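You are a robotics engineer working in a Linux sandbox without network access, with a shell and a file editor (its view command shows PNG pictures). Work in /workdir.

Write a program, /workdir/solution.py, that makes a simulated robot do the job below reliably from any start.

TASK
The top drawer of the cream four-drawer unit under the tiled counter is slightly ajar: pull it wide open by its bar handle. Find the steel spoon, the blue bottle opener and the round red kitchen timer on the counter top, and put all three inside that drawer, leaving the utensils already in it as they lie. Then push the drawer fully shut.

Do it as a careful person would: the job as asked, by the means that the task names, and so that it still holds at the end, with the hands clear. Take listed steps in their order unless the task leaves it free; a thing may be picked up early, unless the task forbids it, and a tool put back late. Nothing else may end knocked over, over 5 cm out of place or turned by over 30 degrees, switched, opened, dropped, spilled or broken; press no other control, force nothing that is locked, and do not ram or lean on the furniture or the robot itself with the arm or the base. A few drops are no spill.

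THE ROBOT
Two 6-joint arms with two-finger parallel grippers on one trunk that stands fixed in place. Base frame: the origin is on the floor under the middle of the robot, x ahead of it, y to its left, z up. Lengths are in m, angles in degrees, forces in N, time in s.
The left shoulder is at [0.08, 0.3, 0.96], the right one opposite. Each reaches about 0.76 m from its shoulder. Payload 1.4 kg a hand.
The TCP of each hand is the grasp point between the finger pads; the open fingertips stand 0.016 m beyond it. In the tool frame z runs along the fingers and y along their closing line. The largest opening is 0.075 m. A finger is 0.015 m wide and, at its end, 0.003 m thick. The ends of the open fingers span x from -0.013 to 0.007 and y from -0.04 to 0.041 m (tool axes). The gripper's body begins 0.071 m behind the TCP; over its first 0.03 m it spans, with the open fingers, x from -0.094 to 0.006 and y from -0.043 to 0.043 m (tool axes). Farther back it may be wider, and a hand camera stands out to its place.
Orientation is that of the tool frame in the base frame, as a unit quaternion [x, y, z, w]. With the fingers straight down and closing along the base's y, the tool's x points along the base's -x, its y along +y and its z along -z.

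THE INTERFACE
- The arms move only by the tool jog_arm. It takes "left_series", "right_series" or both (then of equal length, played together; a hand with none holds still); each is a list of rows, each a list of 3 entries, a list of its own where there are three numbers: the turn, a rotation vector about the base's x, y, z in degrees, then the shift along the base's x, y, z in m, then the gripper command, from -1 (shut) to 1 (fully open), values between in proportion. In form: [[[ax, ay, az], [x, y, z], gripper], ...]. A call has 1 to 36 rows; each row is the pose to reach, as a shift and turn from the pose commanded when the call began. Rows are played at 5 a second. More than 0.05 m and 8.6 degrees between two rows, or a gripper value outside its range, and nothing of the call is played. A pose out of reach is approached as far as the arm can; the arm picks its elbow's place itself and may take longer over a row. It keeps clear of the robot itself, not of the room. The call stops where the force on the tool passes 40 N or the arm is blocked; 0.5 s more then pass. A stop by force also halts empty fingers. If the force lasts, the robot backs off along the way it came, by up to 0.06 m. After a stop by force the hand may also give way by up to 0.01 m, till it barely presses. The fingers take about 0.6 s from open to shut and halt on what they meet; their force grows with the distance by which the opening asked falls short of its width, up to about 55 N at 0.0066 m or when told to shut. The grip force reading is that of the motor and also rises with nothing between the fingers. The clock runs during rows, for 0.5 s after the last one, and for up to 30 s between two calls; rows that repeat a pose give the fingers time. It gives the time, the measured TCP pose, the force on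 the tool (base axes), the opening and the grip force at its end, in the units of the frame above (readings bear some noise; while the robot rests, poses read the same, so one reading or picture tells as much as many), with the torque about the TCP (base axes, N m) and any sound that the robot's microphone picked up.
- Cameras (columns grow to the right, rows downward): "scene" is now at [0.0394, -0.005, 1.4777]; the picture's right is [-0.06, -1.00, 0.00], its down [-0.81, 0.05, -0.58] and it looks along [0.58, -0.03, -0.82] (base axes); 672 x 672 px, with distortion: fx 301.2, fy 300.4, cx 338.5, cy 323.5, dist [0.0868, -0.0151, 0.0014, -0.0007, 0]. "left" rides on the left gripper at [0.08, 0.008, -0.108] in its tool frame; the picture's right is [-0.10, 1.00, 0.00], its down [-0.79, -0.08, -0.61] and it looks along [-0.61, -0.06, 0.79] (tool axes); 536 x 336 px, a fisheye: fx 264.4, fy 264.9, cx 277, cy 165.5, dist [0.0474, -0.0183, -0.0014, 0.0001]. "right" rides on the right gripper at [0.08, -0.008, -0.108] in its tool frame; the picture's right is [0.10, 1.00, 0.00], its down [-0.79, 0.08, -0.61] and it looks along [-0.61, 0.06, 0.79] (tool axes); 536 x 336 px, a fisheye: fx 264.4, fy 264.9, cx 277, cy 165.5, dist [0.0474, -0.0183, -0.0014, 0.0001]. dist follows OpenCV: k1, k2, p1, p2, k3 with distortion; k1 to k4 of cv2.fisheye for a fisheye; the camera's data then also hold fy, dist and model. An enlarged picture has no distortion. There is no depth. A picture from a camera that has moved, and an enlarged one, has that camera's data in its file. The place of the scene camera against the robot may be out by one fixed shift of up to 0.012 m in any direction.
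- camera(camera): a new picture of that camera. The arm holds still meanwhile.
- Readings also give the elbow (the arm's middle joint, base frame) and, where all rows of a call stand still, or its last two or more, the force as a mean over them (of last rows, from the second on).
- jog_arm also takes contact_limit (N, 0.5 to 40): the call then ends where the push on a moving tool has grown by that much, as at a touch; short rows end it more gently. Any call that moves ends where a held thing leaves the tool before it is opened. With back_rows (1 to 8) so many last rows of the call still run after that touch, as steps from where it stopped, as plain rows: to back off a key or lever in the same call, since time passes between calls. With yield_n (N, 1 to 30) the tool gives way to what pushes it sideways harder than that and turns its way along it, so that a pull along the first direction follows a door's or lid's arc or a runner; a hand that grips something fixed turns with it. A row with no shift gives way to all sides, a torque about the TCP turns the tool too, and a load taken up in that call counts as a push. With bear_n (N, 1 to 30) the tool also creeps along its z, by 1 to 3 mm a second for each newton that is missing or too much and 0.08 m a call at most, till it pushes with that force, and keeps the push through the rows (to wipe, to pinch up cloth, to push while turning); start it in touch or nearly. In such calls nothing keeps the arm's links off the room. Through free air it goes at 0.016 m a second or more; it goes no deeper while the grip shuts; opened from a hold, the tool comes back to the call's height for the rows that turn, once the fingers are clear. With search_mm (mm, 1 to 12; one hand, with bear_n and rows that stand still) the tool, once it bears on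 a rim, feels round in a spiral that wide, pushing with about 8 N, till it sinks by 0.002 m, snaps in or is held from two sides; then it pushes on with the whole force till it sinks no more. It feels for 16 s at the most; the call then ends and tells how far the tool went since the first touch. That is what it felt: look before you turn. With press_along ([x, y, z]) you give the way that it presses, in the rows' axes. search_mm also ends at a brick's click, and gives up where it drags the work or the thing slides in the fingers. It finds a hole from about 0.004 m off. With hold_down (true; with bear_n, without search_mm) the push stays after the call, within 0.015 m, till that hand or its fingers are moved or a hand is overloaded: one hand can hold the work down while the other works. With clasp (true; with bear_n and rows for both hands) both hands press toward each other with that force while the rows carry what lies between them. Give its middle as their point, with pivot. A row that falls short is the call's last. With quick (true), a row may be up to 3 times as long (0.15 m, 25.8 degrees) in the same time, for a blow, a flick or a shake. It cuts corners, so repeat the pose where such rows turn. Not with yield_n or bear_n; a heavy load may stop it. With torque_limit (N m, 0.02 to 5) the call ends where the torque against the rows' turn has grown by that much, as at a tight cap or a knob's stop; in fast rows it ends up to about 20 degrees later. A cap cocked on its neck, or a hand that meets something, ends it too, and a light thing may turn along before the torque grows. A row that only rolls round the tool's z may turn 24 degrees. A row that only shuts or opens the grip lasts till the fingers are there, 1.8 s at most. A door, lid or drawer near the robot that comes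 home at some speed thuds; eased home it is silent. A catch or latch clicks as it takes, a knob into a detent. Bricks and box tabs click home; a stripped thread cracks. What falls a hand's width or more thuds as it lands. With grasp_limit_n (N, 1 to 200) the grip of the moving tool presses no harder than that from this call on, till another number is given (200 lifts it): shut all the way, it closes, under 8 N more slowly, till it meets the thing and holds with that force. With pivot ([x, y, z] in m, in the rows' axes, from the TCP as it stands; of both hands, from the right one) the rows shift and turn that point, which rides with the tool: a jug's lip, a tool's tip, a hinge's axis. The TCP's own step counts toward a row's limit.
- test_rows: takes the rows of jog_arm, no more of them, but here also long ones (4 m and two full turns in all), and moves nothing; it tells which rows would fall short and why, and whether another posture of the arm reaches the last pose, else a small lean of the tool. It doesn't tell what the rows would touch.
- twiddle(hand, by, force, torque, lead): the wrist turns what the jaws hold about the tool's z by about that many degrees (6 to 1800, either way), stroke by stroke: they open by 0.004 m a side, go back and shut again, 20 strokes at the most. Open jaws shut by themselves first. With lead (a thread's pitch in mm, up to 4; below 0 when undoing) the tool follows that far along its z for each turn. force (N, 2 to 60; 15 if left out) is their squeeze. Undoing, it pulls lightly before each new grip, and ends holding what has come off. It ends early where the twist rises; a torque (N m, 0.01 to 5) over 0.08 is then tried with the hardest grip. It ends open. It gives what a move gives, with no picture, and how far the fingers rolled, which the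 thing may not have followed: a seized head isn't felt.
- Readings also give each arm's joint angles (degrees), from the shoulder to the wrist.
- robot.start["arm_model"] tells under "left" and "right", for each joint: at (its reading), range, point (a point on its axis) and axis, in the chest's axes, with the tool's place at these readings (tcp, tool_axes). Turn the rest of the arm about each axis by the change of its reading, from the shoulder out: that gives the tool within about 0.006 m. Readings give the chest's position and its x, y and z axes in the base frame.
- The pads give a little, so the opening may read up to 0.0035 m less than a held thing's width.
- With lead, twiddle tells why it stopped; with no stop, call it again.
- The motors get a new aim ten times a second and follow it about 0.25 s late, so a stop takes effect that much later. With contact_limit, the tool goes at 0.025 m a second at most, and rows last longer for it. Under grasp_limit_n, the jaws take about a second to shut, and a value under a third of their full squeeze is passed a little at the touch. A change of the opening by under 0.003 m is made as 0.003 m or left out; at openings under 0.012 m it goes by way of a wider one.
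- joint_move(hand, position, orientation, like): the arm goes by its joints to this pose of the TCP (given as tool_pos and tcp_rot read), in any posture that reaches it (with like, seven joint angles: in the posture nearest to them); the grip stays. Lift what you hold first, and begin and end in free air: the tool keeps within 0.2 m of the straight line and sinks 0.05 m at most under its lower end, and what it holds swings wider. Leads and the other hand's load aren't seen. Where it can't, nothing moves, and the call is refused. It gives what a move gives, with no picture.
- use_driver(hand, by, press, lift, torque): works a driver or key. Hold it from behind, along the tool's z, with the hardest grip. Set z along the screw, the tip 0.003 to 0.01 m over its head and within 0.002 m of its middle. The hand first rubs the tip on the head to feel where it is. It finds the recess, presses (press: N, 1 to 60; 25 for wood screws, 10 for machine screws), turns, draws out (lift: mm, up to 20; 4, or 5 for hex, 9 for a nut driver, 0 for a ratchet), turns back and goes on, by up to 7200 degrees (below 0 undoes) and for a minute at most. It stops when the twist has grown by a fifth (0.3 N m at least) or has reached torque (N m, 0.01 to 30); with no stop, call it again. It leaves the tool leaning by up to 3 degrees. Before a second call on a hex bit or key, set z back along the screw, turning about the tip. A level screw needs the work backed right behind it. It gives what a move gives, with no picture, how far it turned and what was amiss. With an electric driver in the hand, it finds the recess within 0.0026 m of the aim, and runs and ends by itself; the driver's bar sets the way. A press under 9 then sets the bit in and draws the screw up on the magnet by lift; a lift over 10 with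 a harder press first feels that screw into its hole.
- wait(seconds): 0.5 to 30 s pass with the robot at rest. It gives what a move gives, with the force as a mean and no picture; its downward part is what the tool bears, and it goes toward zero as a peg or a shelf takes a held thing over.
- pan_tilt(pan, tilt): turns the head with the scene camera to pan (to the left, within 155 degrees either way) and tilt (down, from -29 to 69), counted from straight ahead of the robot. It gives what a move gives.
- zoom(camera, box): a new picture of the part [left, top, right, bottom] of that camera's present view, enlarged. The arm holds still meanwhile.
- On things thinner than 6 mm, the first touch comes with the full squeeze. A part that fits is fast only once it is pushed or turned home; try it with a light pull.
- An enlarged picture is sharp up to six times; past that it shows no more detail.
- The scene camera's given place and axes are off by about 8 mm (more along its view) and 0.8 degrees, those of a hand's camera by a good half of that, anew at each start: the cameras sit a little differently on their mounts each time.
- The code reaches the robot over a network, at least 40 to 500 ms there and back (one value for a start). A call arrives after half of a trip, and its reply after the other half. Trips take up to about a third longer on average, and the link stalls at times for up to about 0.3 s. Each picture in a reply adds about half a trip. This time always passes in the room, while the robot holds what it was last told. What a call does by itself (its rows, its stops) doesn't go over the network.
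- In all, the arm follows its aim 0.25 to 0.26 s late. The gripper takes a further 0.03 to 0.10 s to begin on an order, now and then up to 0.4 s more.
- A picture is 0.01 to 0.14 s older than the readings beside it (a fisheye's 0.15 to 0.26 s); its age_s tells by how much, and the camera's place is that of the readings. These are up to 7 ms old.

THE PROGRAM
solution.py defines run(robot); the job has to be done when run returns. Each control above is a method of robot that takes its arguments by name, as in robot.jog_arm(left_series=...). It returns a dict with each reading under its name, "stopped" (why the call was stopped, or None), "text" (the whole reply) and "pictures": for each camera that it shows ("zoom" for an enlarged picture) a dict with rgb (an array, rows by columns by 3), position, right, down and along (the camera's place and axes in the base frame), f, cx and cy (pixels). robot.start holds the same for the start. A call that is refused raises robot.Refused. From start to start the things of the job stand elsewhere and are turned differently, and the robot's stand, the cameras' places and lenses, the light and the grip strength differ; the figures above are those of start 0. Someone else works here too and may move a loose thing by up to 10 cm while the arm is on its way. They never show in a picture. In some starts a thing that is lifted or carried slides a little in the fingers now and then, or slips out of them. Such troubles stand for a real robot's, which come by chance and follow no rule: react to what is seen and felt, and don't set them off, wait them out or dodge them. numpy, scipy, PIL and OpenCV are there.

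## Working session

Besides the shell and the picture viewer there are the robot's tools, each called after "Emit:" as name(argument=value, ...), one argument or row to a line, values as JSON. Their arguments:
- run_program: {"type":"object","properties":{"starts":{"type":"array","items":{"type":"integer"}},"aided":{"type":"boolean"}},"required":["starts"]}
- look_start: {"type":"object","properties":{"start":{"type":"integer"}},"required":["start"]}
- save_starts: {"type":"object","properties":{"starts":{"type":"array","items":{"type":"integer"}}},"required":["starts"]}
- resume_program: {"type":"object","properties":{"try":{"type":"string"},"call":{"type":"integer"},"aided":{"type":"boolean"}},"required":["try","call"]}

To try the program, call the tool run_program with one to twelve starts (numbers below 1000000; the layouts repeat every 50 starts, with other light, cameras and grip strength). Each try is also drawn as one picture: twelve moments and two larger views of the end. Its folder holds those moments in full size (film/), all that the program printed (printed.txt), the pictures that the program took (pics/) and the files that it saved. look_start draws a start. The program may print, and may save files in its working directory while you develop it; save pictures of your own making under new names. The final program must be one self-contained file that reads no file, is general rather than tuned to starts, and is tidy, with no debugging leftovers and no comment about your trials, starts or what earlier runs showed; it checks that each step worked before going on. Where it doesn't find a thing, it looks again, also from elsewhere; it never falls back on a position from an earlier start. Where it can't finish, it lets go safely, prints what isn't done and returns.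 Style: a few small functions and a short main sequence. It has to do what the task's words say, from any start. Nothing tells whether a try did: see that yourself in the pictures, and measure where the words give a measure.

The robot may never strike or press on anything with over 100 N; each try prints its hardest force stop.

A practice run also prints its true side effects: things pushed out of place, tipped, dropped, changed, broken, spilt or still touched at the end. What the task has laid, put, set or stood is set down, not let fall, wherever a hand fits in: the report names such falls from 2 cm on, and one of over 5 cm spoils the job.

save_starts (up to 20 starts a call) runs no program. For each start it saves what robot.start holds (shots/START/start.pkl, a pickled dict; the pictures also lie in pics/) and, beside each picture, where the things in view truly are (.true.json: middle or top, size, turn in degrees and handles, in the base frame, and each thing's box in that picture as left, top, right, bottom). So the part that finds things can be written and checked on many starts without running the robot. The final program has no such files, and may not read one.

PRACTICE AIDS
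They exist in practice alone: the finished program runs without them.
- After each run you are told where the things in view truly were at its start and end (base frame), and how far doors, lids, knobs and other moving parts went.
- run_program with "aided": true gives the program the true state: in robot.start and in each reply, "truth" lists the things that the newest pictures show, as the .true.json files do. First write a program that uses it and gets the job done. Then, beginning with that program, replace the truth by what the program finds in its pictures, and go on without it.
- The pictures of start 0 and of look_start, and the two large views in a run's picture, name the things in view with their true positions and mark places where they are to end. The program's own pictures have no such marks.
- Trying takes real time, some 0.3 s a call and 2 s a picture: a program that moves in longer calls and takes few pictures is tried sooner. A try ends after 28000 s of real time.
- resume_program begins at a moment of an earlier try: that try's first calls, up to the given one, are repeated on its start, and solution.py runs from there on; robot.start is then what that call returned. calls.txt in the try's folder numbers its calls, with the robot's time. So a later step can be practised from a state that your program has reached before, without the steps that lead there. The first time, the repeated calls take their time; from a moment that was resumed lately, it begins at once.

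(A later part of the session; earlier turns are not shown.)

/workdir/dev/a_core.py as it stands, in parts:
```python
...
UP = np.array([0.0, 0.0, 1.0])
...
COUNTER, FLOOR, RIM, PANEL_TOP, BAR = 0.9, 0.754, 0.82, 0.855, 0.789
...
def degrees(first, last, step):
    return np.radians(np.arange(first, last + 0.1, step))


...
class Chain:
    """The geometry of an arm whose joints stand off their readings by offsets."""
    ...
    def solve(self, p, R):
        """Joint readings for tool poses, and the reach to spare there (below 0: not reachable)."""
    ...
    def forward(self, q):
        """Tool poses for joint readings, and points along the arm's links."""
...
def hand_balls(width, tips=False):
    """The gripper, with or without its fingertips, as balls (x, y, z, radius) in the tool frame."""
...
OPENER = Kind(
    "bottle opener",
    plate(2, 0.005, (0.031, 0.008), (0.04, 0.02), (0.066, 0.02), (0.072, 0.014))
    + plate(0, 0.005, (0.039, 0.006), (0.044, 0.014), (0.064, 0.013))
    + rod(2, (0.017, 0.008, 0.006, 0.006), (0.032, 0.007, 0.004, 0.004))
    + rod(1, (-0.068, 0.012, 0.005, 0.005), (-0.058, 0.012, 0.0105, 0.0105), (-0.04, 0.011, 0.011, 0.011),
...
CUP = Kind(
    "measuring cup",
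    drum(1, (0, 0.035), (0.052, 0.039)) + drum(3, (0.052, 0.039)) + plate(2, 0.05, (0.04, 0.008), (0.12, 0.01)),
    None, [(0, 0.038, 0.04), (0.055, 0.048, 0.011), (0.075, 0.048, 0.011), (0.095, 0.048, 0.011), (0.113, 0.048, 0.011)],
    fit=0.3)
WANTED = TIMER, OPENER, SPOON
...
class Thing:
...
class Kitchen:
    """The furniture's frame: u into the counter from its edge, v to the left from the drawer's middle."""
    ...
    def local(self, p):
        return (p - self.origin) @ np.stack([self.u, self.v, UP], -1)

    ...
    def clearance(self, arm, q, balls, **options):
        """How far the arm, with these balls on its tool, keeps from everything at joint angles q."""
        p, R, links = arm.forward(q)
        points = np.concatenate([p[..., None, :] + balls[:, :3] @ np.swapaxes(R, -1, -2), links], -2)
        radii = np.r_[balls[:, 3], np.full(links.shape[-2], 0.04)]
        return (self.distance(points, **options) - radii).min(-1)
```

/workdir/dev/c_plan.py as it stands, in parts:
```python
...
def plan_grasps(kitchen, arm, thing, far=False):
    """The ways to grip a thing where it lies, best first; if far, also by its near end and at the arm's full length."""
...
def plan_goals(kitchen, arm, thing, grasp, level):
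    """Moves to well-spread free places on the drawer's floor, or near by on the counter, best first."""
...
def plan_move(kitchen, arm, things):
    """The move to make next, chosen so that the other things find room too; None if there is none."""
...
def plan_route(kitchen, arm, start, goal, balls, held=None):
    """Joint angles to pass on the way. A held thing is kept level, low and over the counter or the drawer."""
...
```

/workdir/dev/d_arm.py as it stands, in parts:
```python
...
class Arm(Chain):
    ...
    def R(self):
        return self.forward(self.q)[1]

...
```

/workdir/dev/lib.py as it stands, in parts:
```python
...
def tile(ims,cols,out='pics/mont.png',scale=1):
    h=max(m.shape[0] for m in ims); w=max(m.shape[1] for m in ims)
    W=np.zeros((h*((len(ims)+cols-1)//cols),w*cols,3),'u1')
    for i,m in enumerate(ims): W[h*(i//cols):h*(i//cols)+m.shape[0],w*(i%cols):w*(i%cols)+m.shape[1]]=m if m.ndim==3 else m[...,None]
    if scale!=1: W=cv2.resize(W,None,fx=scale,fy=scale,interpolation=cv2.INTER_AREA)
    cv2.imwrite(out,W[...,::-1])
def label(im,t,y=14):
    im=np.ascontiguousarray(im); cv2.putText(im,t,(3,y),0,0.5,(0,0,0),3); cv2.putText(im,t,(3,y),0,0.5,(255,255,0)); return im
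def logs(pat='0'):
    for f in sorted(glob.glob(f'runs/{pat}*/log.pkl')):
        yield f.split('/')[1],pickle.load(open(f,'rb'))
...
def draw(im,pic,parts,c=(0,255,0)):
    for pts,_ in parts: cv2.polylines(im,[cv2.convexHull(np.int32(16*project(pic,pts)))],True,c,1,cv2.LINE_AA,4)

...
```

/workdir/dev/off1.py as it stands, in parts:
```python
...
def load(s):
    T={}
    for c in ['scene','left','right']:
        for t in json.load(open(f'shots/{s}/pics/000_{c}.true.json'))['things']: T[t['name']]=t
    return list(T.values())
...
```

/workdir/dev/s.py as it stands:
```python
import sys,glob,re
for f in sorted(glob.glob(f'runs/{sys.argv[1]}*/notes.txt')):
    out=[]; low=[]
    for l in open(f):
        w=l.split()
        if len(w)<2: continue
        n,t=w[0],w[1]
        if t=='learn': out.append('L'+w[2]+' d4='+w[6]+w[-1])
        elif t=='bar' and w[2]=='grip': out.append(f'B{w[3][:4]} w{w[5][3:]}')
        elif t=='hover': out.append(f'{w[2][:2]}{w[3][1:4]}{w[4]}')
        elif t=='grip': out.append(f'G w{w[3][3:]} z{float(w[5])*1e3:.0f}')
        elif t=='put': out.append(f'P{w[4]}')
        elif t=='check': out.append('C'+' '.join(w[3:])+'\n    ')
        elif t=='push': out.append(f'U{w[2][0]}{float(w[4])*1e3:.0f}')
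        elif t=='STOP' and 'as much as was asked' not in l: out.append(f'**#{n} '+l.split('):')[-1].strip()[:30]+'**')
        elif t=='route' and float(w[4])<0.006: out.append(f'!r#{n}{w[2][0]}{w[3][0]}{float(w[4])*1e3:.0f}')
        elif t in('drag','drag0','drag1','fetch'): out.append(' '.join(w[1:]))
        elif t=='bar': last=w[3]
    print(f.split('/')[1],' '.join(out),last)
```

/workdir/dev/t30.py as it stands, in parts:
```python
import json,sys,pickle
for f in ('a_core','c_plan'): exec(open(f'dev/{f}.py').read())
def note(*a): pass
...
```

Emit:
run_program(
  starts=[125,129,130,131,132,133,134,135,136,152],
)

```text
start 125: the program ran to its end; ended at 306 s after 184 calls; force stops 0; side effects: none; picture: runs/040_start125/film.png
truly, at the start (base frame, m): top drawer middle [0.896, -0.132, 0.772], slid to 0.05 (shut 0.0, open 0.475); bottle opener middle [0.651, -0.297, 0.912], turned -135.0 degrees; steel spoon middle [0.523, -0.44, 0.908], turned -36.0 degrees; kitchen timer middle [0.612, -0.238, 0.917], turned -51.0 degrees; dial middle [0.612, -0.238, 0.948], turned to 0.0 degrees (shut 0.0, open 355.0); hand towel middle [0.556, 0.553, 1.116], its own corners [[0.441, 0.642, 0.989], [0.645, 0.446, 0.992], [0.662, 0.468, 0.995], [0.465, 0.661, 0.999]], 7% lying open; left cupboard door middle [0.416, -0.403, 0.506], turned to 0.0 degrees (shut 0.0, open 108.0); blender lid middle [0.534, -0.675, 0.922], turned -135.0 degrees
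truly, at the end (base frame, m): top drawer middle [0.931, -0.167, 0.772], slid to 0.0 (shut 0.0, open 0.475); hand towel middle [0.556, 0.553, 1.116], its own corners [[0.441, 0.642, 0.989], [0.645, 0.446, 0.992], [0.662, 0.468, 0.995], [0.465, 0.661, 0.999]], 7% lying open
truly, parts that move: top drawer slides from 0 (shut) to 475 (open) mm: 50 at the start, 0 to 457.8 on the way, 0 at the end; dial turns from 0 (shut) to 355 (open) degrees: 0 at the start, 0 to 0 on the way, 0 at the end; left cupboard door turns from 0 (shut) to 108 (open) degrees: 0 at the start, 0 to 0 on the way, 0 at the end; second drawer slides from 0 (shut) to 475 (open) mm: 0 at the start, 0 to 0 on the way, 0 at the end; kitchen scale tare button slides from 0 (shut) to 2 (open) mm: -0 at the start, -0 to -0 on the way, -0 at the end; third drawer slides from 0 (shut) to 475 (open) mm: 0 at the start, 0 to 0 on the way, 0 at the end

start 129: the program ran to its end; ended at 376 s after 185 calls; force stops 0; side effects: none; picture: runs/040_start129/film.png
truly, at the start (base frame, m): top drawer middle [0.825, -0.132, 0.772], slid to 0.05 (shut 0.0, open 0.475); bottle opener middle [0.682, -0.222, 0.912], turned 19.0 degrees; steel spoon middle [0.439, -0.442, 0.908], turned 66.0 degrees; kitchen timer middle [0.559, -0.165, 0.917], turned -27.0 degrees; dial middle [0.559, -0.165, 0.948], turned to 0.0 degrees (shut 0.0, open 355.0); hand towel middle [0.485, 0.553, 1.116], its own corners [[0.37, 0.642, 0.989], [0.574, 0.446, 0.992], [0.591, 0.468, 0.995], [0.394, 0.661, 0.999]], 7% lying open; left cupboard door middle [0.345, -0.403, 0.506], turned to 0.0 degrees (shut 0.0, open 108.0)
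truly, at the end (base frame, m): top drawer middle [0.86, -0.167, 0.772], slid to 0.0 (shut 0.0, open 0.475); hand towel middle [0.485, 0.553, 1.116], its own corners [[0.37, 0.642, 0.989], [0.574, 0.446, 0.992], [0.591, 0.468, 0.995], [0.394, 0.661, 0.999]], 7% lying open; blender lid middle [0.463, -0.675, 0.922], turned -135.0 degrees
truly, parts that move: top drawer slides from 0 (shut) to 475 (open) mm: 50 at the start, 0 to 471.1 on the way, 0 at the end; dial turns from 0 (shut) to 355 (open) degrees: 0 at the start, 0 to 0 on the way, 0 at the end; left cupboard door turns from 0 (shut) to 108 (open) degrees: 0 at the start, 0 to 0 on the way, 0 at the end; second drawer slides from 0 (shut) to 475 (open) mm: 0 at the start, 0 to 0 on the way, 0 at the end; kitchen scale tare button slides from 0 (shut) to 2 (open) mm: -0 at the start, -0 to -0 on the way, -0 at the end; third drawer slides from 0 (shut) to 475 (open) mm: 0 at the start, 0 to 0 on the way, 0 at the end
Looking again, as the spoon is no longer where it was seen.

start 130: the program ran to its end; ended at 285 s after 164 calls; force stops 0; side effects: none; picture: runs/040_start130/film.png
truly, at the start (base frame, m): top drawer middle [0.896, -0.061, 0.772], slid to 0.05 (shut 0.0, open 0.475); bottle opener middle [0.677, -0.245, 0.912], turned -74.0 degrees; steel spoon middle [0.534, -0.336, 0.908], turned -147.0 degrees; kitchen timer middle [0.612, -0.12, 0.917], turned -9.0 degrees; dial middle [0.612, -0.12, 0.948], turned to 0.0 degrees (shut 0.0, open 355.0); left cupboard door middle [0.416, -0.332, 0.506], turned to 0.0 degrees (shut 0.0, open 108.0); blender lid middle [0.534, -0.605, 0.922], turned -135.0 degrees; hand towel middle [0.556, 0.624, 1.116], its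 own corners [[0.441, 0.713, 0.989], [0.645, 0.517, 0.992], [0.662, 0.539, 0.995], [0.465, 0.731, 0.999]], 7% lying open
truly, at the end (base frame, m): top drawer middle [0.931, -0.097, 0.772], slid to -0.0 (shut 0.0, open 0.475); blender lid middle [0.534, -0.605, 0.922], turned -135.0 degrees
truly, parts that move: top drawer slides from 0 (shut) to 475 (open) mm: 50 at the start, 0 to 455.9 on the way, -0 at the end; dial turns from 0 (shut) to 355 (open) degrees: 0 at the start, 0 to 0 on the way, 0 at the end; left cupboard door turns from 0 (shut) to 108 (open) degrees: 0 at the start, 0 to 0 on the way, 0 at the end; second drawer slides from 0 (shut) to 475 (open) mm: 0 at the start, 0 to 0 on the way, 0 at the end; kitchen scale tare button slides from 0 (shut) to 2 (open) mm: -0 at the start, -0 to -0 on the way, -0 at the end; third drawer slides from 0 (shut) to 475 (open) mm: 0 at the start, 0 to 0 on the way, 0 at the end

start 131: the program ran to its end; ended at 313 s after 180 calls; force stops 0; side effects: none; picture: runs/040_start131/film.png
truly, at the start (base frame, m): top drawer middle [0.86, -0.097, 0.772], slid to 0.05 (shut 0.0, open 0.475); bottle opener middle [0.569, -0.289, 0.912], turned 152.0 degrees; steel spoon middle [0.54, -0.379, 0.908], turned -48.0 degrees; kitchen timer middle [0.609, -0.118, 0.917], turned -149.0 degrees; dial middle [0.609, -0.118, 0.948], turned to 0.0 degrees (shut 0.0, open 355.0); hand towel middle [0.52, 0.588, 1.116], its own corners [[0.406, 0.678, 0.989], [0.609, 0.481, 0.992], [0.626, 0.504, 0.995], [0.43, 0.696, 0.999]], 7% lying open; left cupboard door middle [0.38, -0.367, 0.506], turned to 0.0 degrees (shut 0.0, open 108.0); blender lid middle [0.499, -0.64, 0.922], turned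 -135.0 degrees
truly, at the end (base frame, m): top drawer middle [0.896, -0.132, 0.772], slid to 0.0 (shut 0.0, open 0.475); hand towel middle [0.52, 0.588, 1.116], its own corners [[0.406, 0.678, 0.989], [0.609, 0.481, 0.992], [0.626, 0.504, 0.995], [0.43, 0.696, 0.999]], 7% lying open; blender lid middle [0.499, -0.64, 0.922], turned -135.0 degrees
truly, parts that move: top drawer slides from 0 (shut) to 475 (open) mm: 50 at the start, 0 to 473.8 on the way, 0 at the end; dial turns from 0 (shut) to 355 (open) degrees: 0 at the start, 0 to 0 on the way, 0 at the end; left cupboard door turns from 0 (shut) to 108 (open) degrees: 0 at the start, 0 to 0 on the way, 0 at the end; second drawer slides from 0 (shut) to 475 (open) mm: 0 at the start, 0 to 0 on the way, 0 at the end; kitchen scale tare button slides from 0 (shut) to 2 (open) mm: -0 at the start, -0 to -0 on the way, -0 at the end; third drawer slides from 0 (shut) to 475 (open) mm: 0 at the start, 0 to 0 on the way, 0 at the end

start 132: the program ran to its end; ended at 644 s after 418 calls; force stops 0; side effects: none; picture: runs/040_start132/film.png
truly, at the start (base frame, m): top drawer middle [0.827, 0.19, 0.772], slid to 0.05 (shut 0.0, open 0.475); bottle opener middle [0.697, -0.117, 0.912], turned 28.0 degrees; steel spoon middle [0.746, -0.339, 0.908], turned -179.0 degrees; kitchen timer middle [0.678, 0.002, 0.917], turned 38.0 degrees; dish cloth middle [0.765, 0.306, 0.906], its own corners [[0.646, 0.343, 0.903], [0.648, 0.339, 0.91], [0.865, 0.371, 0.909], [0.864, 0.376, 0.903]], 53% lying open; hand towel middle [0.102, 0.434, 1.116], its own corners [[-0.042, 0.416, 0.989], [0.241, 0.421, 0.992], [0.237, 0.449, 0.995], [-0.038, 0.446, 0.999]], 7% lying open; dial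 middle [0.678, 0.002, 0.948], turned to 0.0 degrees (shut 0.0, open 355.0)
truly, at the end (base frame, m): top drawer middle [0.478, 0.19, 0.772], slid to 0.3987 (shut 0.0, open 0.475); bottle opener middle [0.343, 0.264, 0.765], turned 86.0 degrees; top drawer inside top [0.544, 0.19, 0.754], turned -90.0 degrees; steel spoon middle [0.358, 0.101, 0.763], turned -59.0 degrees; kitchen timer middle [0.701, -0.284, 0.917], turned 9.0 degrees; hand towel middle [0.102, 0.434, 1.116], its own corners [[-0.042, 0.416, 0.989], [0.241, 0.421, 0.992], [0.237, 0.449, 0.995], [-0.038, 0.446, 0.999]], 7% lying open; whisk middle [0.514, 0.36, 0.78], turned 0.0 degrees; silicone spatula middle [0.514, 0.27, 0.76], turned 0.0 degrees; wooden spoon middle [0.514, 0.19, 0.762], turned 0.0 degrees
truly, parts that move: top drawer slides from 0 (shut) to 475 (open) mm: 50 at the start, 50 to 398.8 on the way, 398.7 at the end; dial turns from 0 (shut) to 355 (open) degrees: 0 at the start, 0 to 0.9 on the way, 0.9 at the end; second drawer slides from 0 (shut) to 475 (open) mm: 0 at the start, 0 to 0 on the way, 0 at the end; kitchen scale tare button slides from 0 (shut) to 2 (open) mm: -0 at the start, -0 to -0 on the way, -0 at the end; third drawer slides from 0 (shut) to 475 (open) mm: 0 at the start, 0 to 0 on the way, 0 at the end; left cupboard door turns from 0 (shut) to 108 (open) degrees: 0 at the start, 0 to 0 on the way, 0 at the end
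Looking again, as the spoon is not in the fingers.
Looking again, as the spoon is no longer where it was seen.
Giving up, as the drawer's bar could not be gripped.
Not done: set the timer down in the drawer; shut the drawer.

start 133: the program ran to its end; ended at 300 s after 192 calls; force stops 0; side effects: bottle opener tipped; bottle opener was dropped, not set down; bottle opener was let fall 21 cm into its place; picture: runs/040_start133/film.png
truly, at the start (base frame, m): top drawer middle [0.79, -0.167, 0.772], slid to 0.05 (shut 0.0, open 0.475); bottle opener middle [0.484, -0.284, 0.912], turned -83.0 degrees; steel spoon middle [0.535, -0.454, 0.908], turned -150.0 degrees; kitchen timer middle [0.67, -0.31, 0.917], turned 122.0 degrees; hand towel middle [0.45, 0.518, 1.116], its own corners [[0.335, 0.607, 0.989], [0.539, 0.411, 0.992], [0.556, 0.433, 0.995], [0.359, 0.625, 0.999]], 7% lying open; dial middle [0.67, -0.31, 0.948], turned to 0.0 degrees (shut 0.0, open 355.0); left cupboard door middle [0.31, -0.438, 0.506], turned to 0.0 degrees (shut 0.0, open 108.0); piece of avocado middle [0.662, -0.499, 0.917], turned 165.0 degrees; piece of avocado middle [0.691, -0.461, 0.915], turned -115.0 degrees
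truly, at the end (base frame, m): top drawer middle [0.825, -0.203, 0.772], slid to -0.0 (shut 0.0, open 0.475); hand towel middle [0.45, 0.518, 1.116], its own corners [[0.335, 0.607, 0.989], [0.539, 0.411, 0.992], [0.556, 0.433, 0.995], [0.359, 0.625, 0.999]], 7% lying open; blender lid middle [0.428, -0.711, 0.922], turned -135.0 degrees
truly, parts that move: top drawer slides from 0 (shut) to 475 (open) mm: 50 at the start, 0 to 435.2 on the way, -0 at the end; dial turns from 0 (shut) to 355 (open) degrees: 0 at the start, 0 to 0 on the way, 0 at the end; left cupboard door turns from 0 (shut) to 108 (open) degrees: 0 at the start, 0 to 0 on the way, 0 at the end; second drawer slides from 0 (shut) to 475 (open) mm: 0 at the start, 0 to 0 on the way, 0 at the end; kitchen scale tare button slides from 0 (shut) to 2 (open) mm: -0 at the start, -0 to -0 on the way, -0 at the end; third drawer slides from 0 (shut) to 475 (open) mm: 0 at the start, 0 to 0 on the way, 0 at the end
Looking again, as the bottle opener is not in the fingers.
Not done: set the bottle opener down in the drawer.

start 134: the program ran to its end; ended at 375 s after 193 calls; force stops 0; side effects: none; picture: runs/040_start134/film.png
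truly, at the start (base frame, m): top drawer middle [0.79, -0.167, 0.772], slid to 0.05 (shut 0.0, open 0.475); bottle opener middle [0.479, -0.33, 0.912], turned 87.0 degrees; steel spoon middle [0.559, -0.416, 0.908], turned -125.0 degrees; kitchen timer middle [0.608, -0.24, 0.917], turned -135.0 degrees; dial middle [0.608, -0.24, 0.948], turned to 0.0 degrees (shut 0.0, open 355.0); hand towel middle [0.45, 0.518, 1.116], its own corners [[0.335, 0.607, 0.989], [0.539, 0.411, 0.992], [0.556, 0.433, 0.995], [0.359, 0.625, 0.999]], 7% lying open; left cupboard door middle [0.31, -0.438, 0.506], turned to 0.0 degrees (shut 0.0, open 108.0); piece of avocado middle [0.662, -0.499, 0.917], turned 165.0 degrees; piece of avocado middle [0.691, -0.461, 0.915], turned -115.0 degrees
truly, at the end (base frame, m): top drawer middle [0.825, -0.203, 0.772], slid to 0.0 (shut 0.0, open 0.475); hand towel middle [0.45, 0.518, 1.116], its own corners [[0.335, 0.607, 0.989], [0.539, 0.411, 0.992], [0.556, 0.433, 0.995], [0.359, 0.625, 0.999]], 7% lying open; blender lid middle [0.428, -0.711, 0.922], turned -135.0 degrees
truly, parts that move: top drawer slides from 0 (shut) to 475 (open) mm: 50 at the start, 0 to 435.3 on the way, 0 at the end; dial turns from 0 (shut) to 355 (open) degrees: 0 at the start, 0 to 0.2 on the way, 0.2 at the end; left cupboard door turns from 0 (shut) to 108 (open) degrees: 0 at the start, 0 to 0 on the way, 0 at the end; second drawer slides from 0 (shut) to 475 (open) mm: 0 at the start, 0 to 0 on the way, 0 at the end; kitchen scale tare button slides from 0 (shut) to 2 (open) mm: -0 at the start, -0 to -0 on the way, -0 at the end; third drawer slides from 0 (shut) to 475 (open) mm: 0 at the start, 0 to 0 on the way, 0 at the end
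Looking again, as the bottle opener is no longer where it was seen.

start 135: the program ran to its end; ended at 337 s after 167 calls; force stops 0; side effects: none; picture: runs/040_start135/film.png
truly, at the start (base frame, m): top drawer middle [0.79, -0.167, 0.772], slid to 0.05 (shut 0.0, open 0.475); bottle opener middle [0.529, -0.436, 0.912], turned -99.0 degrees; steel spoon middle [0.364, -0.497, 0.908], turned -19.0 degrees; kitchen timer middle [0.653, -0.322, 0.917], turned 140.0 degrees; hand towel middle [0.45, 0.518, 1.116], its own corners [[0.335, 0.607, 0.989], [0.539, 0.411, 0.992], [0.556, 0.433, 0.995], [0.359, 0.625, 0.999]], 7% lying open; dial middle [0.653, -0.322, 0.948], turned to 0.0 degrees (shut 0.0, open 355.0); left cupboard door middle [0.31, -0.438, 0.506], turned to 0.0 degrees (shut 0.0, open 108.0); piece of avocado middle [0.662, -0.499, 0.917], turned 165.0 degrees; piece of avocado middle [0.691, -0.461, 0.915], turned -115.0 degrees
truly, at the end (base frame, m): top drawer middle [0.825, -0.203, 0.772], slid to 0.0 (shut 0.0, open 0.475); hand towel middle [0.45, 0.518, 1.116], its own corners [[0.335, 0.607, 0.989], [0.539, 0.411, 0.992], [0.556, 0.433, 0.995], [0.359, 0.625, 0.999]], 7% lying open; blender lid middle [0.428, -0.711, 0.922], turned -135.0 degrees
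truly, parts that move: top drawer slides from 0 (shut) to 475 (open) mm: 50 at the start, 0 to 435.3 on the way, 0 at the end; dial turns from 0 (shut) to 355 (open) degrees: 0 at the start, 0 to 0 on the way, 0 at the end; left cupboard door turns from 0 (shut) to 108 (open) degrees: 0 at the start, 0 to 0 on the way, 0 at the end; second drawer slides from 0 (shut) to 475 (open) mm: 0 at the start, 0 to 0 on the way, 0 at the end; kitchen scale tare button slides from 0 (shut) to 2 (open) mm: -0 at the start, -0 to -0 on the way, -0 at the end; third drawer slides from 0 (shut) to 475 (open) mm: 0 at the start, 0 to 0 on the way, 0 at the end

start 136: the program ran to its end; ended at 326 s after 184 calls; force stops 0; side effects: none; picture: runs/040_start136/film.png
truly, at the start (base frame, m): top drawer middle [0.79, -0.309, 0.772], slid to 0.05 (shut 0.0, open 0.475); bottle opener middle [0.656, -0.47, 0.912], turned 35.0 degrees; steel spoon middle [0.341, -0.564, 0.908], turned 176.0 degrees; kitchen timer middle [0.543, -0.354, 0.917], turned 42.0 degrees; dial middle [0.543, -0.354, 0.948], turned to 0.0 degrees (shut 0.0, open 355.0); hand towel middle [0.45, 0.376, 1.116], its own corners [[0.335, 0.465, 0.989], [0.539, 0.269, 0.992], [0.556, 0.292, 0.995], [0.359, 0.484, 0.999]], 7% lying open; piece of avocado middle [0.691, -0.602, 0.915], turned -115.0 degrees; piece of avocado middle [0.662, -0.64, 0.917], turned 165.0 degrees; slice of banana middle [0.804, -0.474, 0.915], turned 18.0 degrees
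truly, at the end (base frame, m): top drawer middle [0.825, -0.344, 0.772], slid to 0.0 (shut 0.0, open 0.475); hand towel middle [0.45, 0.376, 1.116], its own corners [[0.335, 0.465, 0.989], [0.539, 0.269, 0.992], [0.556, 0.292, 0.995], [0.359, 0.484, 0.999]], 7% lying open
truly, parts that move: top drawer slides from 0 (shut) to 475 (open) mm: 50 at the start, 0 to 435.2 on the way, 0 at the end; dial turns from 0 (shut) to 355 (open) degrees: 0 at the start, 0 to 0.3 on the way, 0.1 at the end; second drawer slides from 0 (shut) to 475 (open) mm: 0 at the start, 0 to 0 on the way, 0 at the end; kitchen scale tare button slides from 0 (shut) to 2 (open) mm: -0 at the start, -0 to -0 on the way, -0 at the end; third drawer slides from 0 (shut) to 475 (open) mm: 0 at the start, 0 to 0 on the way, 0 at the end; left cupboard door turns from 0 (shut) to 108 (open) degrees: 0 at the start, 0 to 0 on the way, 0 at the end
Looking again, as the spoon is no longer where it was seen.

start 152: the program ran to its end; ended at 512 s after 327 calls; force stops 0; side effects: spoon on the floor; spoon was dropped, not set down; picture: runs/040_start152/film.png
truly, at the start (base frame, m): top drawer middle [0.827, 0.19, 0.772], slid to 0.05 (shut 0.0, open 0.475); bottle opener middle [0.741, -0.109, 0.912], turned -19.0 degrees; top drawer inside top [0.893, 0.19, 0.754], turned -90.0 degrees; steel spoon middle [0.712, -0.27, 0.908], turned -176.0 degrees; kitchen timer middle [0.684, 0.006, 0.917], turned -35.0 degrees; dish cloth middle [0.765, 0.306, 0.906], its own corners [[0.646, 0.343, 0.903], [0.648, 0.339, 0.91], [0.865, 0.371, 0.909], [0.864, 0.376, 0.903]], 53% lying open; hand towel middle [0.102, 0.434, 1.116], its own corners [[-0.042, 0.416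, 0.989], [0.241, 0.421, 0.992], [0.237, 0.449, 0.995], [-0.038, 0.446, 0.999]], 7% lying open; dial middle [0.684, 0.006, 0.948], turned to 0.0 degrees (shut 0.0, open 355.0)
truly, at the end (base frame, m): top drawer middle [0.877, 0.19, 0.772], slid to -0.0 (shut 0.0, open 0.475); steel spoon middle [0.637, -0.263, 0.009], turned 63.0 degrees; kitchen timer middle [0.811, 0.145, 0.771], turned -34.0 degrees
truly, parts that move: top drawer slides from 0 (shut) to 475 (open) mm: 50 at the start, -0 to 371.3 on the way, -0 at the end; dial turns from 0 (shut) to 355 (open) degrees: 0 at the start, 0 to 0.2 on the way, 0.2 at the end; second drawer slides from 0 (shut) to 475 (open) mm: 0 at the start, 0 to 0 on the way, 0 at the end; kitchen scale tare button slides from 0 (shut) to 2 (open) mm: -0 at the start, -0 to -0 on the way, -0 at the end; left cupboard door turns from 0 (shut) to 108 (open) degrees: 0 at the start, 0 to 0 on the way, 0 at the end
Looking again, as the spoon is not in the fingers.
Looking again, as the spoon is not in the fingers.
Not done: set the spoon down in the drawer.
```

```bash
cd /workdir; for s in 132 133 152; do python dev/s.py 040_start$s; done; grep -h lift runs/040*/notes.txt | cut -d' ' -f3,4 | tr '\n' ';'
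```

```text
040_start132 B0.21 w10 L3 d4=-1.6,[1,1,0] sp.45[1,1,0] sp.45[-2,1,1] G w01 z4 sp.44[27,17,-29] sp.39[28,12,-29] sp.36[-19,-1,22] G w08 z10 P[4,9,14] C[124,-75] [6,-15] 5
     bo.38[11,9,-6] bo.49[-9,1,6] G w19 z4 P[5,11,1] C[116,85] [3,-7] -4
     fetch timer [70,0] [7,5,24] 0.023 ([726,-283,900] y351) ti.22[-2,4,-12] ti.18[0,1,1] G w60 z-5 ti.02[-15,2,1] P[6,0,3] fetch timer [60,0] [8,0,24] 0.018 ([726,-283,900] y1) ti.41[0,-2,-9] ti.37[1,2,-2] G w59 z2 ti.10[4,0,-10] P[4,0,8] fetch timer [58,0] [8,1,24] 0.025 ([726,-283,900] y11) ti.46[7,4,-13] ti.35[-6,0,1] G w59 z0 ti.15[5,0,-9] P[4,0,10] fetch timer [58,0] [8,0,24] 0.025 ([726,-283,900] y11) ti.46[6,2,-13] ti.38[-4,1,2] G w59 z1 ti.15[0,-1,-6] P[7,0,10] fetch timer [58,0] [8,1,24] 0.025 ([726,-283,900] y11) ti.47[6,4,-13] ti.40[-7,1,6] G w59 z-4 ti.06[-2,0,-14] P[5,0,5] fetch timer [58,0] [8,1,24] 0.025 ([726,-283,900] y11) ti.49[7,4,-13] ti.38[-5,1,1] G w59 z1 ti.16[1,-1,-6] P[3,-1,9] fetch timer [58,0] [7,2,24] 0.025 ([726,-283,900] y11) ti.44[8,5,-12] ti.35[-8,1,5] G w59 z-4 ti.10[-4,0,-9] P[2,0,7] B0.12 w00 B0.13 w00 B0.14 w00 [-406,-8,789]
040_start133 B0.17 w12 L6 d4=0.6,[1,4,4,2,3,2] sp.54[-8,-3,2] sp.52[0,0,0] G w07 z-5 P[0,1,2] C[164,-155] [6,-3] 0
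     bo.43[3,3,0] bo.49[0,1,0] G w18 z-4 **#101 the held thing left the tool; ** ti.53[1,5,3] ti.50[-1,-1,2] G w61 z-7 ti.22[-17,0,5] P[0,3,-2] C[124,-99] [7,-1] -135
     B0.19 w12 Ul-14 Ul-14 [16,-1,789]
040_start152 B0.09 w12 L6 d4=-0.5,[2,0,1,2,0,0] sp.39[11,2,-6] sp.41[-3,0,3] G w07 z-1 **#67 the held thing left the tool; ** sp.37[0,1,0] sp.36[0,-2,-1] G w07 z-4 !r#92rs4 **#93 the held thing left the tool; ** bo.35[6,2,-2] bo.20[3,-7,-2] G w20 z1 !r#142rb-8 P[6,6,-1] C[124,-163] [5,19] -6
     fetch timer [64,0] [7,5,24] 0.024 ([683,-281,900] y341) ti.28[-1,-2,10] ti.19[-2,-1,2] G w59 z-5 !r#196rt3 ti.02[-18,4,17] P[7,0,-7] ti.58[2,0,4] ti.49[1,-1,-2] G w61 z-2 ti.36[-14,2,8] P[3,4,2] C[180,-51] [2,5] -51
     !r#307lN3 B0.08 w12 Ur-3 Ur-2 [11,-4,789]
spoon [0,2,32];timer [-6,0,34];bottl [-6,-6,26];spoon [-6,7,26];bottl [-5,-2,19];timer [-7,-4,25];spoon [-6,-4,30];bottl [-2,4,25];timer [-10,-5,23];spoon [-5,2,25];bottl [-8,2,25];timer [-10,-7,30];spoon [-17,-1,20];bottl [-6,-6,37];timer [-14,-8,16];timer [-13,1,26];timer [-11,-1,29];timer [-14,1,27];timer [-15,-1,16];timer [-12,-3,28];timer [-14,-3,21];spoon [-7,1,21];bottl [-2,1,31];timer [-11,-1,29];spoon [-4,0,22];bottl [-2,0,28];timer [-9,-2,25];spoon [-2,-3,32];bottl [-1,-1,29];timer [-8,0,32];spoon [-3,1,35];bottl [-6,-2,23];timer [-3,-1,31];spoon [-7,-6,33];spoon [-15,-5,7];bottl [-16,1,11];timer [-17,-10,4];timer [-15,-1,25];
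```

View /workdir/runs/040_start132/film.png

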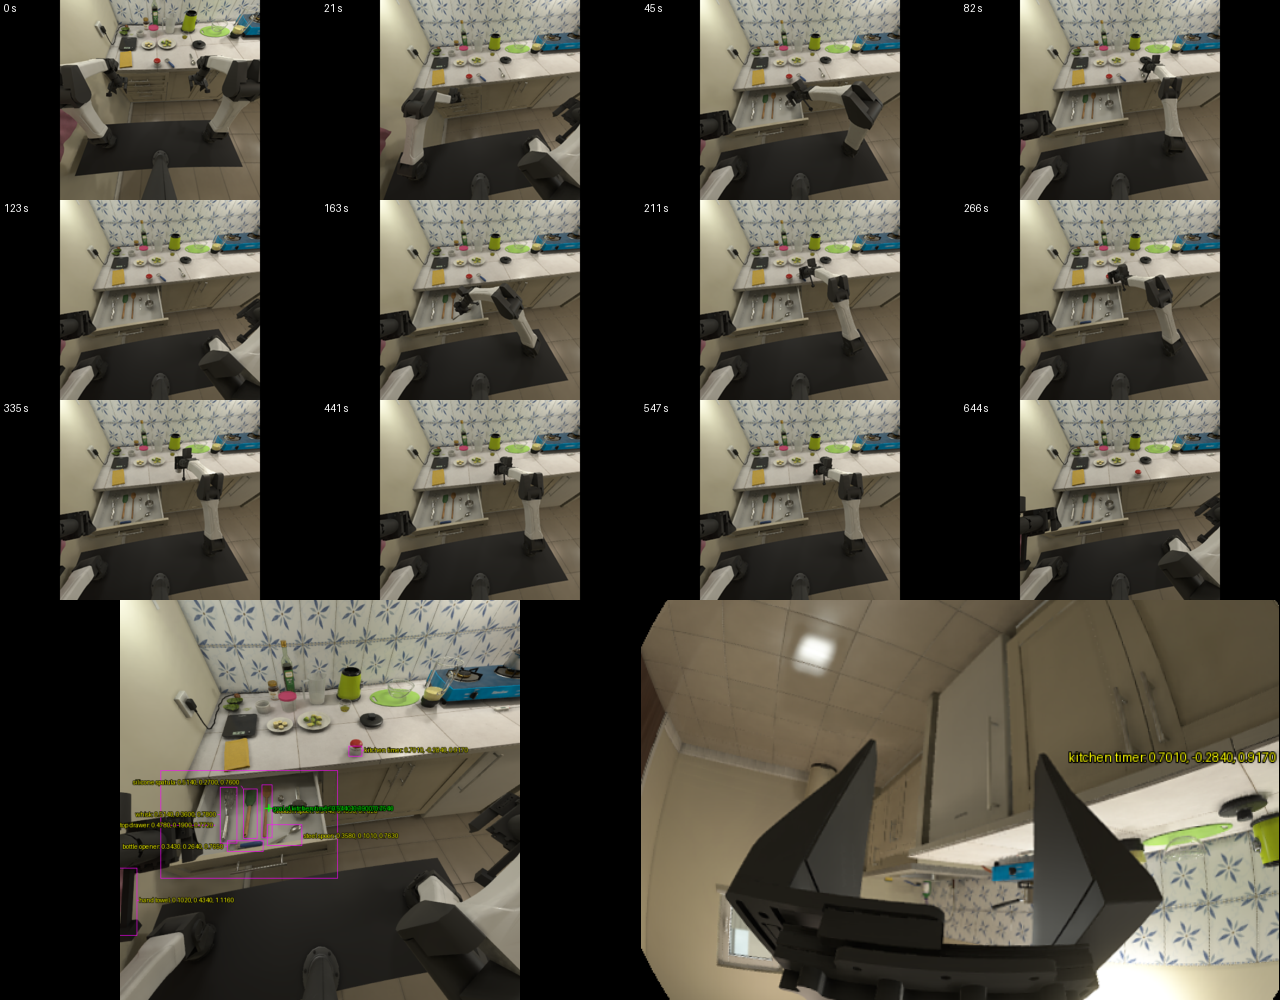

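```bash
cd /workdir; sed -n '1,26p' runs/040_start132/notes.txt | cut -c1-130; tail -14 runs/040_start132/notes.txt | cut -c1-130; python - <<'EOF'
exec(open('dev/lib.py').read())
for n,L in logs('040_start132'):
    ims=[label(e['pic']['rgb'].copy(),f"#{e['n']}") for e in L if (e['tag']=='right' and e['n']<45) or e['tag']=='left']
tile(ims,3,scale=0.85)
EOF
```

```text
7 bar 0.465 [-48,7,789]
11 hand left 0.243 [4,1,-1]
15 bar grip 0.211 [-21,-17,-11] 0.010 [-1,-14,3]
17 slid 0.425 0.412 0.010 [8,-1,1]
19 route left None 0.016
21 bar 0.410 [-406,-8,789]
22 seen measu 0.524 ([495,32,754] y2)
23 seen timer 0.487 ([712,6,900] y0)
23 seen bottl 0.406 ([729,-115,900] y30)
23 seen spoon 0.559 ([779,-344,900] y182)
26 hand right 0.142 [9,-8,-3]
29 hand right 0.121 [10,-8,-4]
32 hand right 0.231 [9,-8,-3]
33 sight measu 0.393 [-13,3,-12]
33 sight measu 0.462 [-18,-1,-12]
33 sight bottl 0.252 [-11,5,-14]
33 learn 3 [-0.3, 0.3, -0.0, -1.6, -0.3, -0.0] [11,3,3] [1,1,0]
34 seen timer 0.486 ([712,6,900] y0)
34 seen bottl 0.412 ([729,-115,900] y30)
34 seen spoon 0.559 ([779,-344,900] y182)
35 seen measu 0.525 ([495,32,754] y2)
36 packing bottl t50 l-15 c15 ([410,30,754] y91) spoon t55 l25 c12 ([353,166,754] y271)
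36 route right None 0.016
40 hover spoon 0.455 [1,1,0]
46 hover spoon 0.452 [-2,1,1]
48 touch -0.006 [5,-2,3]
378 put timer 0.059 [2,0,7] ([726,-283,900] y11)
379 touch 0.001 [-1,-1,3]
382 route right None 0.020
384 seen timer 0.456 ([739,-288,900] y0)
385 seen measu 0.514 ([495,32,754] y2)
385 seen bottl 0.390 ([363,271,754] y86)
385 seen spoon 0.455 ([376,103,754] y295)
385 route left None 0.010
389 hand left 0.181 [4,1,-3]
393 bar grip 0.129 [0,-11,0] 0.000 [0,-8,-42]
397 hand left 0.182 [4,1,-3]
403 bar grip 0.137 [0,-11,0] 0.000 [-2,-9,-42]
407 hand left 0.182 [4,1,-3]
412 bar grip 0.143 [0,-11,0] 0.000 [-1,-9,-42]
```

View /workdir/pics/mont.png

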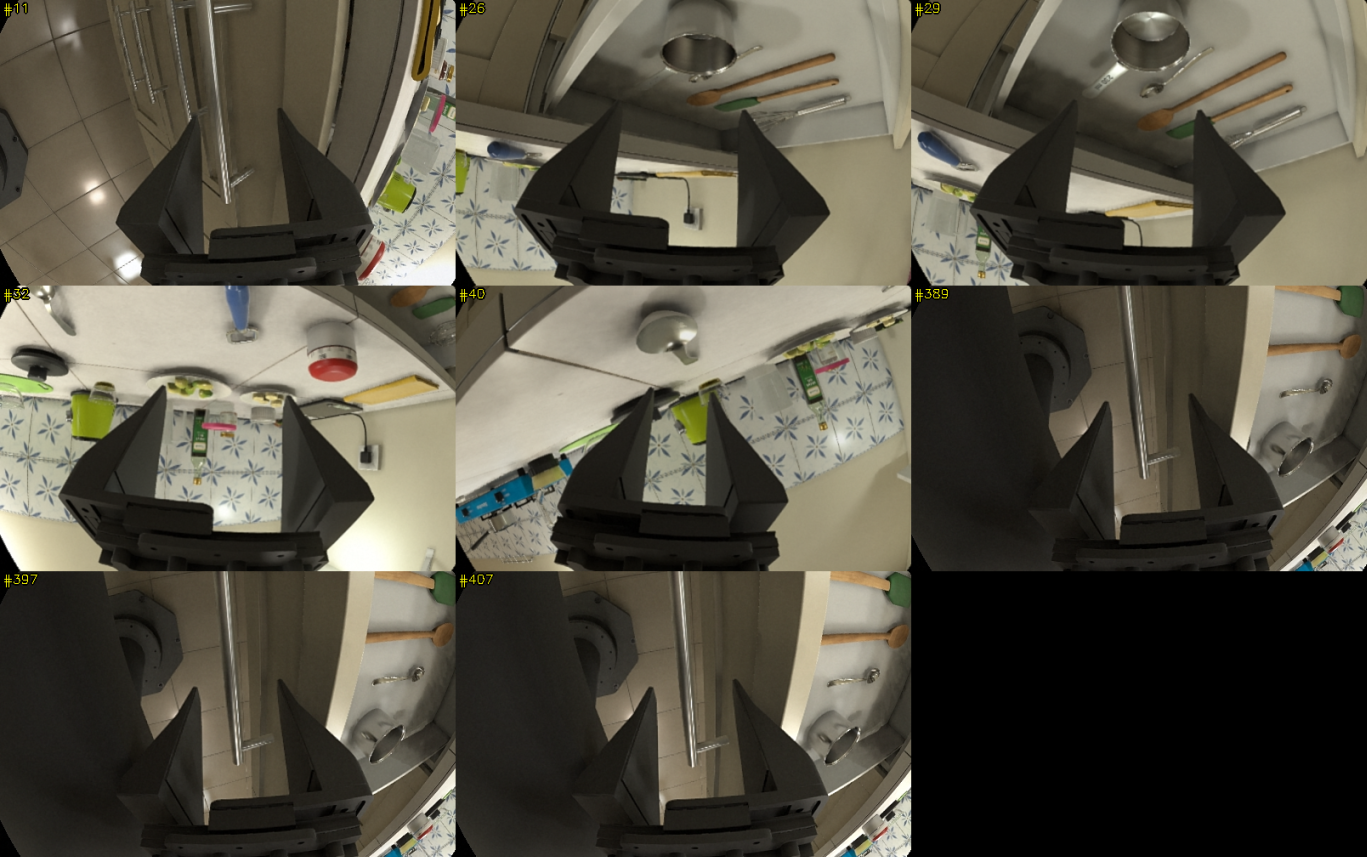

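```bash
cd /workdir; sed -n '/^9[0-9] /,/^11[5-9] /p' runs/040_start133/notes.txt | cut -c1-170; echo; sed -n '/^6[0-9] /,/^10[0-9] /p' runs/040_start152/notes.txt | cut -c1-170; python - <<'EOF'
exec(open('dev/lib.py').read())
ims=[]
for n,L in logs('040_start133'):
    z=[e for e in L if e['tag']=='zoom' and e['n']>101]
    print([e['n'] for e in z])
    for e in z:
        if any(len(d[1])==len(CUP.parts) for d in e.get('draw',[])):
            im=e['pic']['rgb'].copy()
            for pic,parts,fit in e['draw']: draw(im,pic,parts); print(fit)
            ims+= [label(e['pic']['rgb'].copy(),f"#{e['n']}"),im]; break
tile(ims,2)
EOF
```

```text
90 hover bottl 0.494 [0,1,0]
92 touch -0.016 [0,0,2]
93 touch -0.005 [2,0,6]
94 touch 0.000 [4,0,6]
97 touch -0.000 [0,0,6]
98 grip bottl 0.018 [1,-1,4] -0.004
100 lift bottl [-2,1,31] [-0.0, 0.1, 0.1]
100 route right bottl 0.016
101 STOP jog_arm stopped in row 7 (right hand): the held thing left the tool; the commanded pose is now the
104 route right None 0.006
106 seen timer 0.543 ([670,-283,900] y0)
106 seen bottl 0.000 ([444,-662,900] y101)
107 seen bottl 0.000 ([758,-342,900] y24)
110 seen bottl 0.000 ([458,-691,900] y356)
111 seen bottl 0 ([1,0,1] y126)
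114 seen bottl 0 ([722,-387,900] y270)
115 seen bottl 0 ([931,-208,900] y102)

62 touch -0.000 [5,-2,5]
63 grip spoon 0.007 [-2,-1,3] -0.001
66 lift spoon [-7,-6,33] [-0.0, -0.5, -0.0]
66 route right spoon 0.022
67 STOP jog_arm stopped in row 5 (right hand): the held thing left the tool; the commanded pose is now the
72 seen timer 0.575 ([666,14,900] y0)
72 seen bottl 0.461 ([725,-100,900] y342)
72 seen spoon 0.545 ([682,-198,900] y194)
73 seen measu 0.613 ([484,35,754] y0)
73 packing bottl t55 l25 c12 ([404,31,754] y91) spoon t50 l20 c14 ([347,110,754] y271)
77 hover spoon 0.371 [0,1,0]
83 hover spoon 0.365 [0,-2,-1]
85 touch -0.013 [4,0,2]
86 touch -0.001 [3,-2,4]
89 touch -0.000 [2,-3,4]
90 grip spoon 0.007 [0,-3,5] -0.004
92 lift spoon [-15,-5,7] [-0.1, 3.1, -0.0]
92 route right spoon 0.004
93 STOP jog_arm stopped in row 8 (right hand): the held thing left the tool; the commanded pose is now the
98 seen timer 0.572 ([666,14,900] y0)
98 seen bottl 0.464 ([725,-100,900] y342)
98 seen spoon 0.239 ([909,-457,900] y186)
99 seen spoon 0.219 ([943,327,900] y340)
102 seen spoon 0.263 ([945,-436,900] y346)
[106, 107, 110, 111, 114, 115, 118, 158, 159, 160, 163, 164, 167, 168, 171, 184, 192]
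0.617041289806366
0.2879940867424011
0.5897355675697327
```

View /workdir/pics/mont.png

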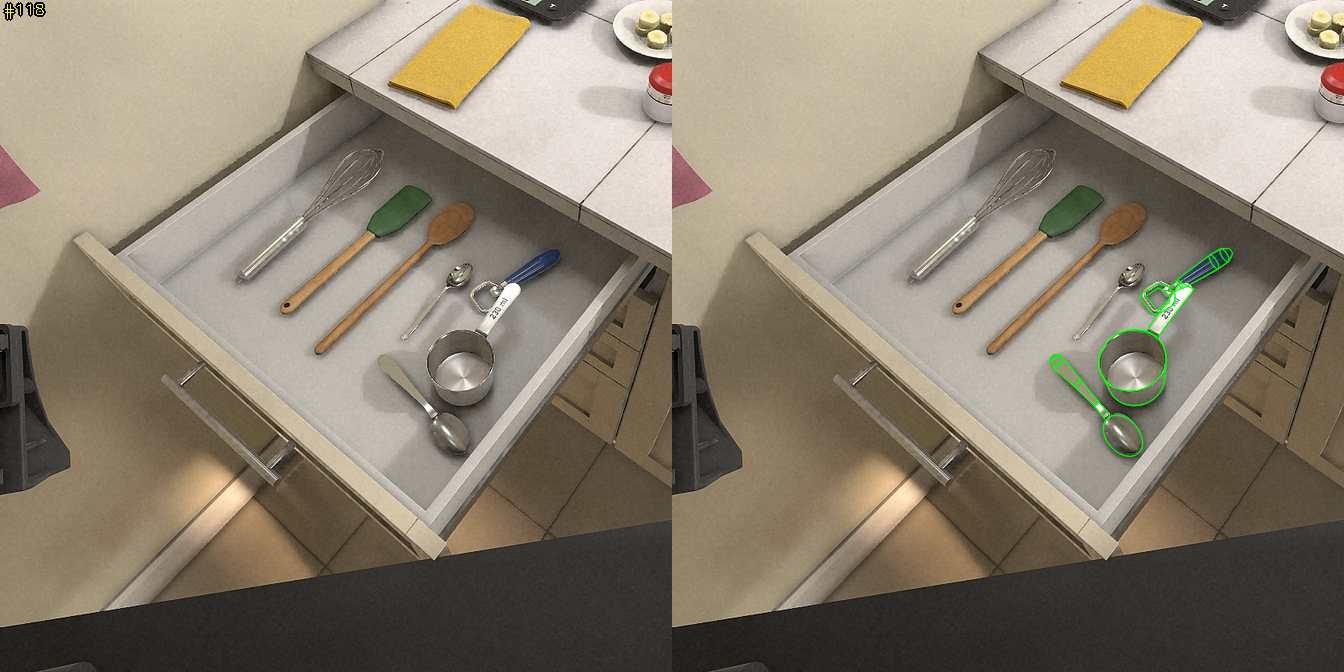

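```bash
cd /workdir; ls runs/040_start133/*.pkl runs/040_start152/state*.pkl | tr '\n' ' '; cat > dev/st.py <<'EOF'
import json,sys,pickle
for f in ('a_core','c_plan'): exec(open(f'dev/{f}.py').read())
def note(*a): pass
KN={x.name:x for x in (*WANTED,CUP)}
def state(f):
    S=pickle.load(open(f,'rb'))
    arm=Chain(S['mount'],S['offsets']); k=Kitchen(*S['k'][:3]); k.free=S['k'][3]; arm.hand='right'
    for n,at,y in S['things']: k.things[KN[n]]=Thing(KN[n],at,y)
    return k,arm
def route(k,arm,m):
    thing,grasp=m.thing,m.grasp
    held = thing.balls() - [*(thing.at + grasp.offset), 0]
    balls = np.r_[hand_balls(thing.kind.width), np.c_[held[:, :3] @ grasp.R, held[:, 3]]]
    p0=thing.at+grasp.offset+0.02*UP-0.015*grasp.R[:,2]
    q0=arm.solve(p0,grasp.R)[0]; q1=arm.solve(m.p+0.07*UP,m.R)[0]
    way=np.array([q0,*plan_route(k,arm,q0,q1,balls,thing.kind)])
    fine=np.concatenate([np.linspace(a,b,200) for a,b in zip(way,way[1:])]); p,R,_=arm.forward(fine)
    turns = Rotation.from_matrix(R[1:] @ np.swapaxes(R[:-1], 1, 2)).magnitude()
    rows = np.cumsum(np.maximum(np.linalg.norm(np.diff(p, axis=0), axis=1) / 0.025, turns / 0.12))
    picks = np.searchsorted(rows, np.linspace(0, rows[-1], int(rows[-1]) + 2)[1:]) + 1
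    q=fine[np.minimum(picks,len(fine)-1)]
    return k.local(arm.forward(q)[0]),k.clearance(arm,q,balls,ignore=thing.kind)
EOF
cat > dev/t33.py <<'EOF'
exec(open('dev/st.py').read())
k,arm=state('runs/040_start133/state171.pkl'); t=k.things[OPENER]; print(k.local(t.at),np.degrees(t.yaw-k.yaw))
for far in (0,1):
    g=plan_grasps(k,arm,t,far); print(len(g),[(np.degrees([x.yaw-t.yaw,x.tilt,x.lean]).round(),round(x.clear,3),x.offset.round(3)) for x in g[:3]])
    for x in g[:3]: print(len(plan_goals(k,arm,t,x,FLOOR)))
k,arm=state('runs/040_start152/state73.pkl'); m=plan_move(k,arm,[t for t in k.things.values() if t.at[2]>0.85])
p,c=route(k,arm,m); print(m.thing.kind.name,k.local(m.thing.at)); print(np.c_[p,c].__mul__(1e3).round()[:16].astype(int).tolist())
EOF
python dev/t33.py
```

```text
runs/040_start133/log.pkl runs/040_start133/state118.pkl runs/040_start133/state171.pkl runs/040_start133/state46.pkl runs/040_start133/state80.pkl runs/040_start152/state123.pkl runs/040_start152/state183.pkl runs/040_start152/state243.pkl runs/040_start152/state307.pkl runs/040_start152/state45.pkl runs/040_start152/state73.pkl [-0.05357063 -0.135       0.754     ] 161.8
0 []
113 [(array([180.,  30.,  30.]), np.float64(-0.001), array([-0.009,  0.002,  0.026])), (array([180.,  25.,  30.]), np.float64(-0.001), array([-0.009,  0.001,  0.026])), (array([180.,  20.,  25.]), np.float64(-0.002), array([-0.014,  0.015,  0.025]))]
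52
58
60
spoon [ 0.0705 -0.397   0.9   ]
[[56, -381, 956, 25], [54, -358, 962, 26], [50, -335, 969, 33], [46, -312, 976, 38], [41, -289, 983, 44], [35, -267, 990, 39], [28, -244, 997, 29], [20, -222, 1004, 28], [11, -201, 1010, 36], [0, -186, 1007, 40], [-15, -180, 990, 36], [-32, -175, 973, 41], [-50, -170, 957, 43], [-66, -155, 946, 34], [-81, -139, 937, 36], [-97, -123, 928, 49]]
```

```bash
cd /workdir; for f in $(grep -l 'held thing left' runs/0*/notes.txt); do echo -n "$(echo $f | cut -d/ -f2): "; grep -B2 'held thing left' $f | cut -c1-48 | sed 's/jog_arm stopped in//; s/(right.*//' | tr '\n' '|'; echo; done
```

```text
019_start51: 90 grip bottl 0.017 [-4,2,-7] -0.002|91 route right bottl 0.014|92 STOP  row 1 |
020_start55: 174 hand left 0.127 [10,0,-18]|178 bar grip 0.234 [11,-10,5] 0.011 [-3,-10,2]|180 STOP  row 1 (left hand): t|
022_start67: 55 touch -0.000 [4,-1,6]|56 grip spoon 0.007 [-1,-2,2] -0.002|57 STOP  row 4 |
028_start10: 12 hand left 0.262 [0,4,-12]|16 bar grip 0.202 [15,-13,8] 0.011 [-2,-14,3]|17 STOP  row 3 (left hand): th|
028_start187: 115 touch -0.007 [9,1,2]|117 touch -0.006 [4,0,3]|118 STOP  row 1 |
033_start81: 122 grip timer 0.061 [3,1,4] -0.005|123 route right timer 0.015|124 STOP  row 13 |
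033_start82: 165 grip timer 0.057 [-2,1,1] 0.002|166 route right timer 0.006|167 STOP  row 3 |
037_start104: 101 grip bottl 0.018 [-1,3,6] -0.003|102 route right bottl -0.010|103 STOP  row 5 |
037_start81: 126 grip timer 0.061 [1,0,2] -0.002|127 route right timer 0.018|128 STOP  row 17 |
038_start112: 57 grip spoon 0.008 [-1,3,1] -0.001|58 route right spoon 0.008|59 STOP  row 4 |--|81 grip spoon 0.009 [0,2,1] -0.001|82 route right spoon 0.007|83 STOP  row 5 |
038_start115: 86 touch -0.000 [-2,1,6]|87 grip bottl 0.019 [2,2,7] -0.006|88 STOP  row 4 |
039_start124: 59 touch 0.000 [2,0,6]|60 grip spoon 0.007 [1,-8,2] -0.003|61 STOP  row 4 |
040_start133: 100 lift bottl [-2,1,31] [-0.0, 0.1, 0.1]|100 route right bottl 0.016|101 STOP  row 7 |
040_start152: 66 lift spoon [-7,-6,33] [-0.0, -0.5, -0.0]|66 route right spoon 0.022|67 STOP  row 5 |--|92 lift spoon [-15,-5,7] [-0.1, 3.1, -0.0]|92 route right spoon 0.004|93 STOP  row 8 |
```

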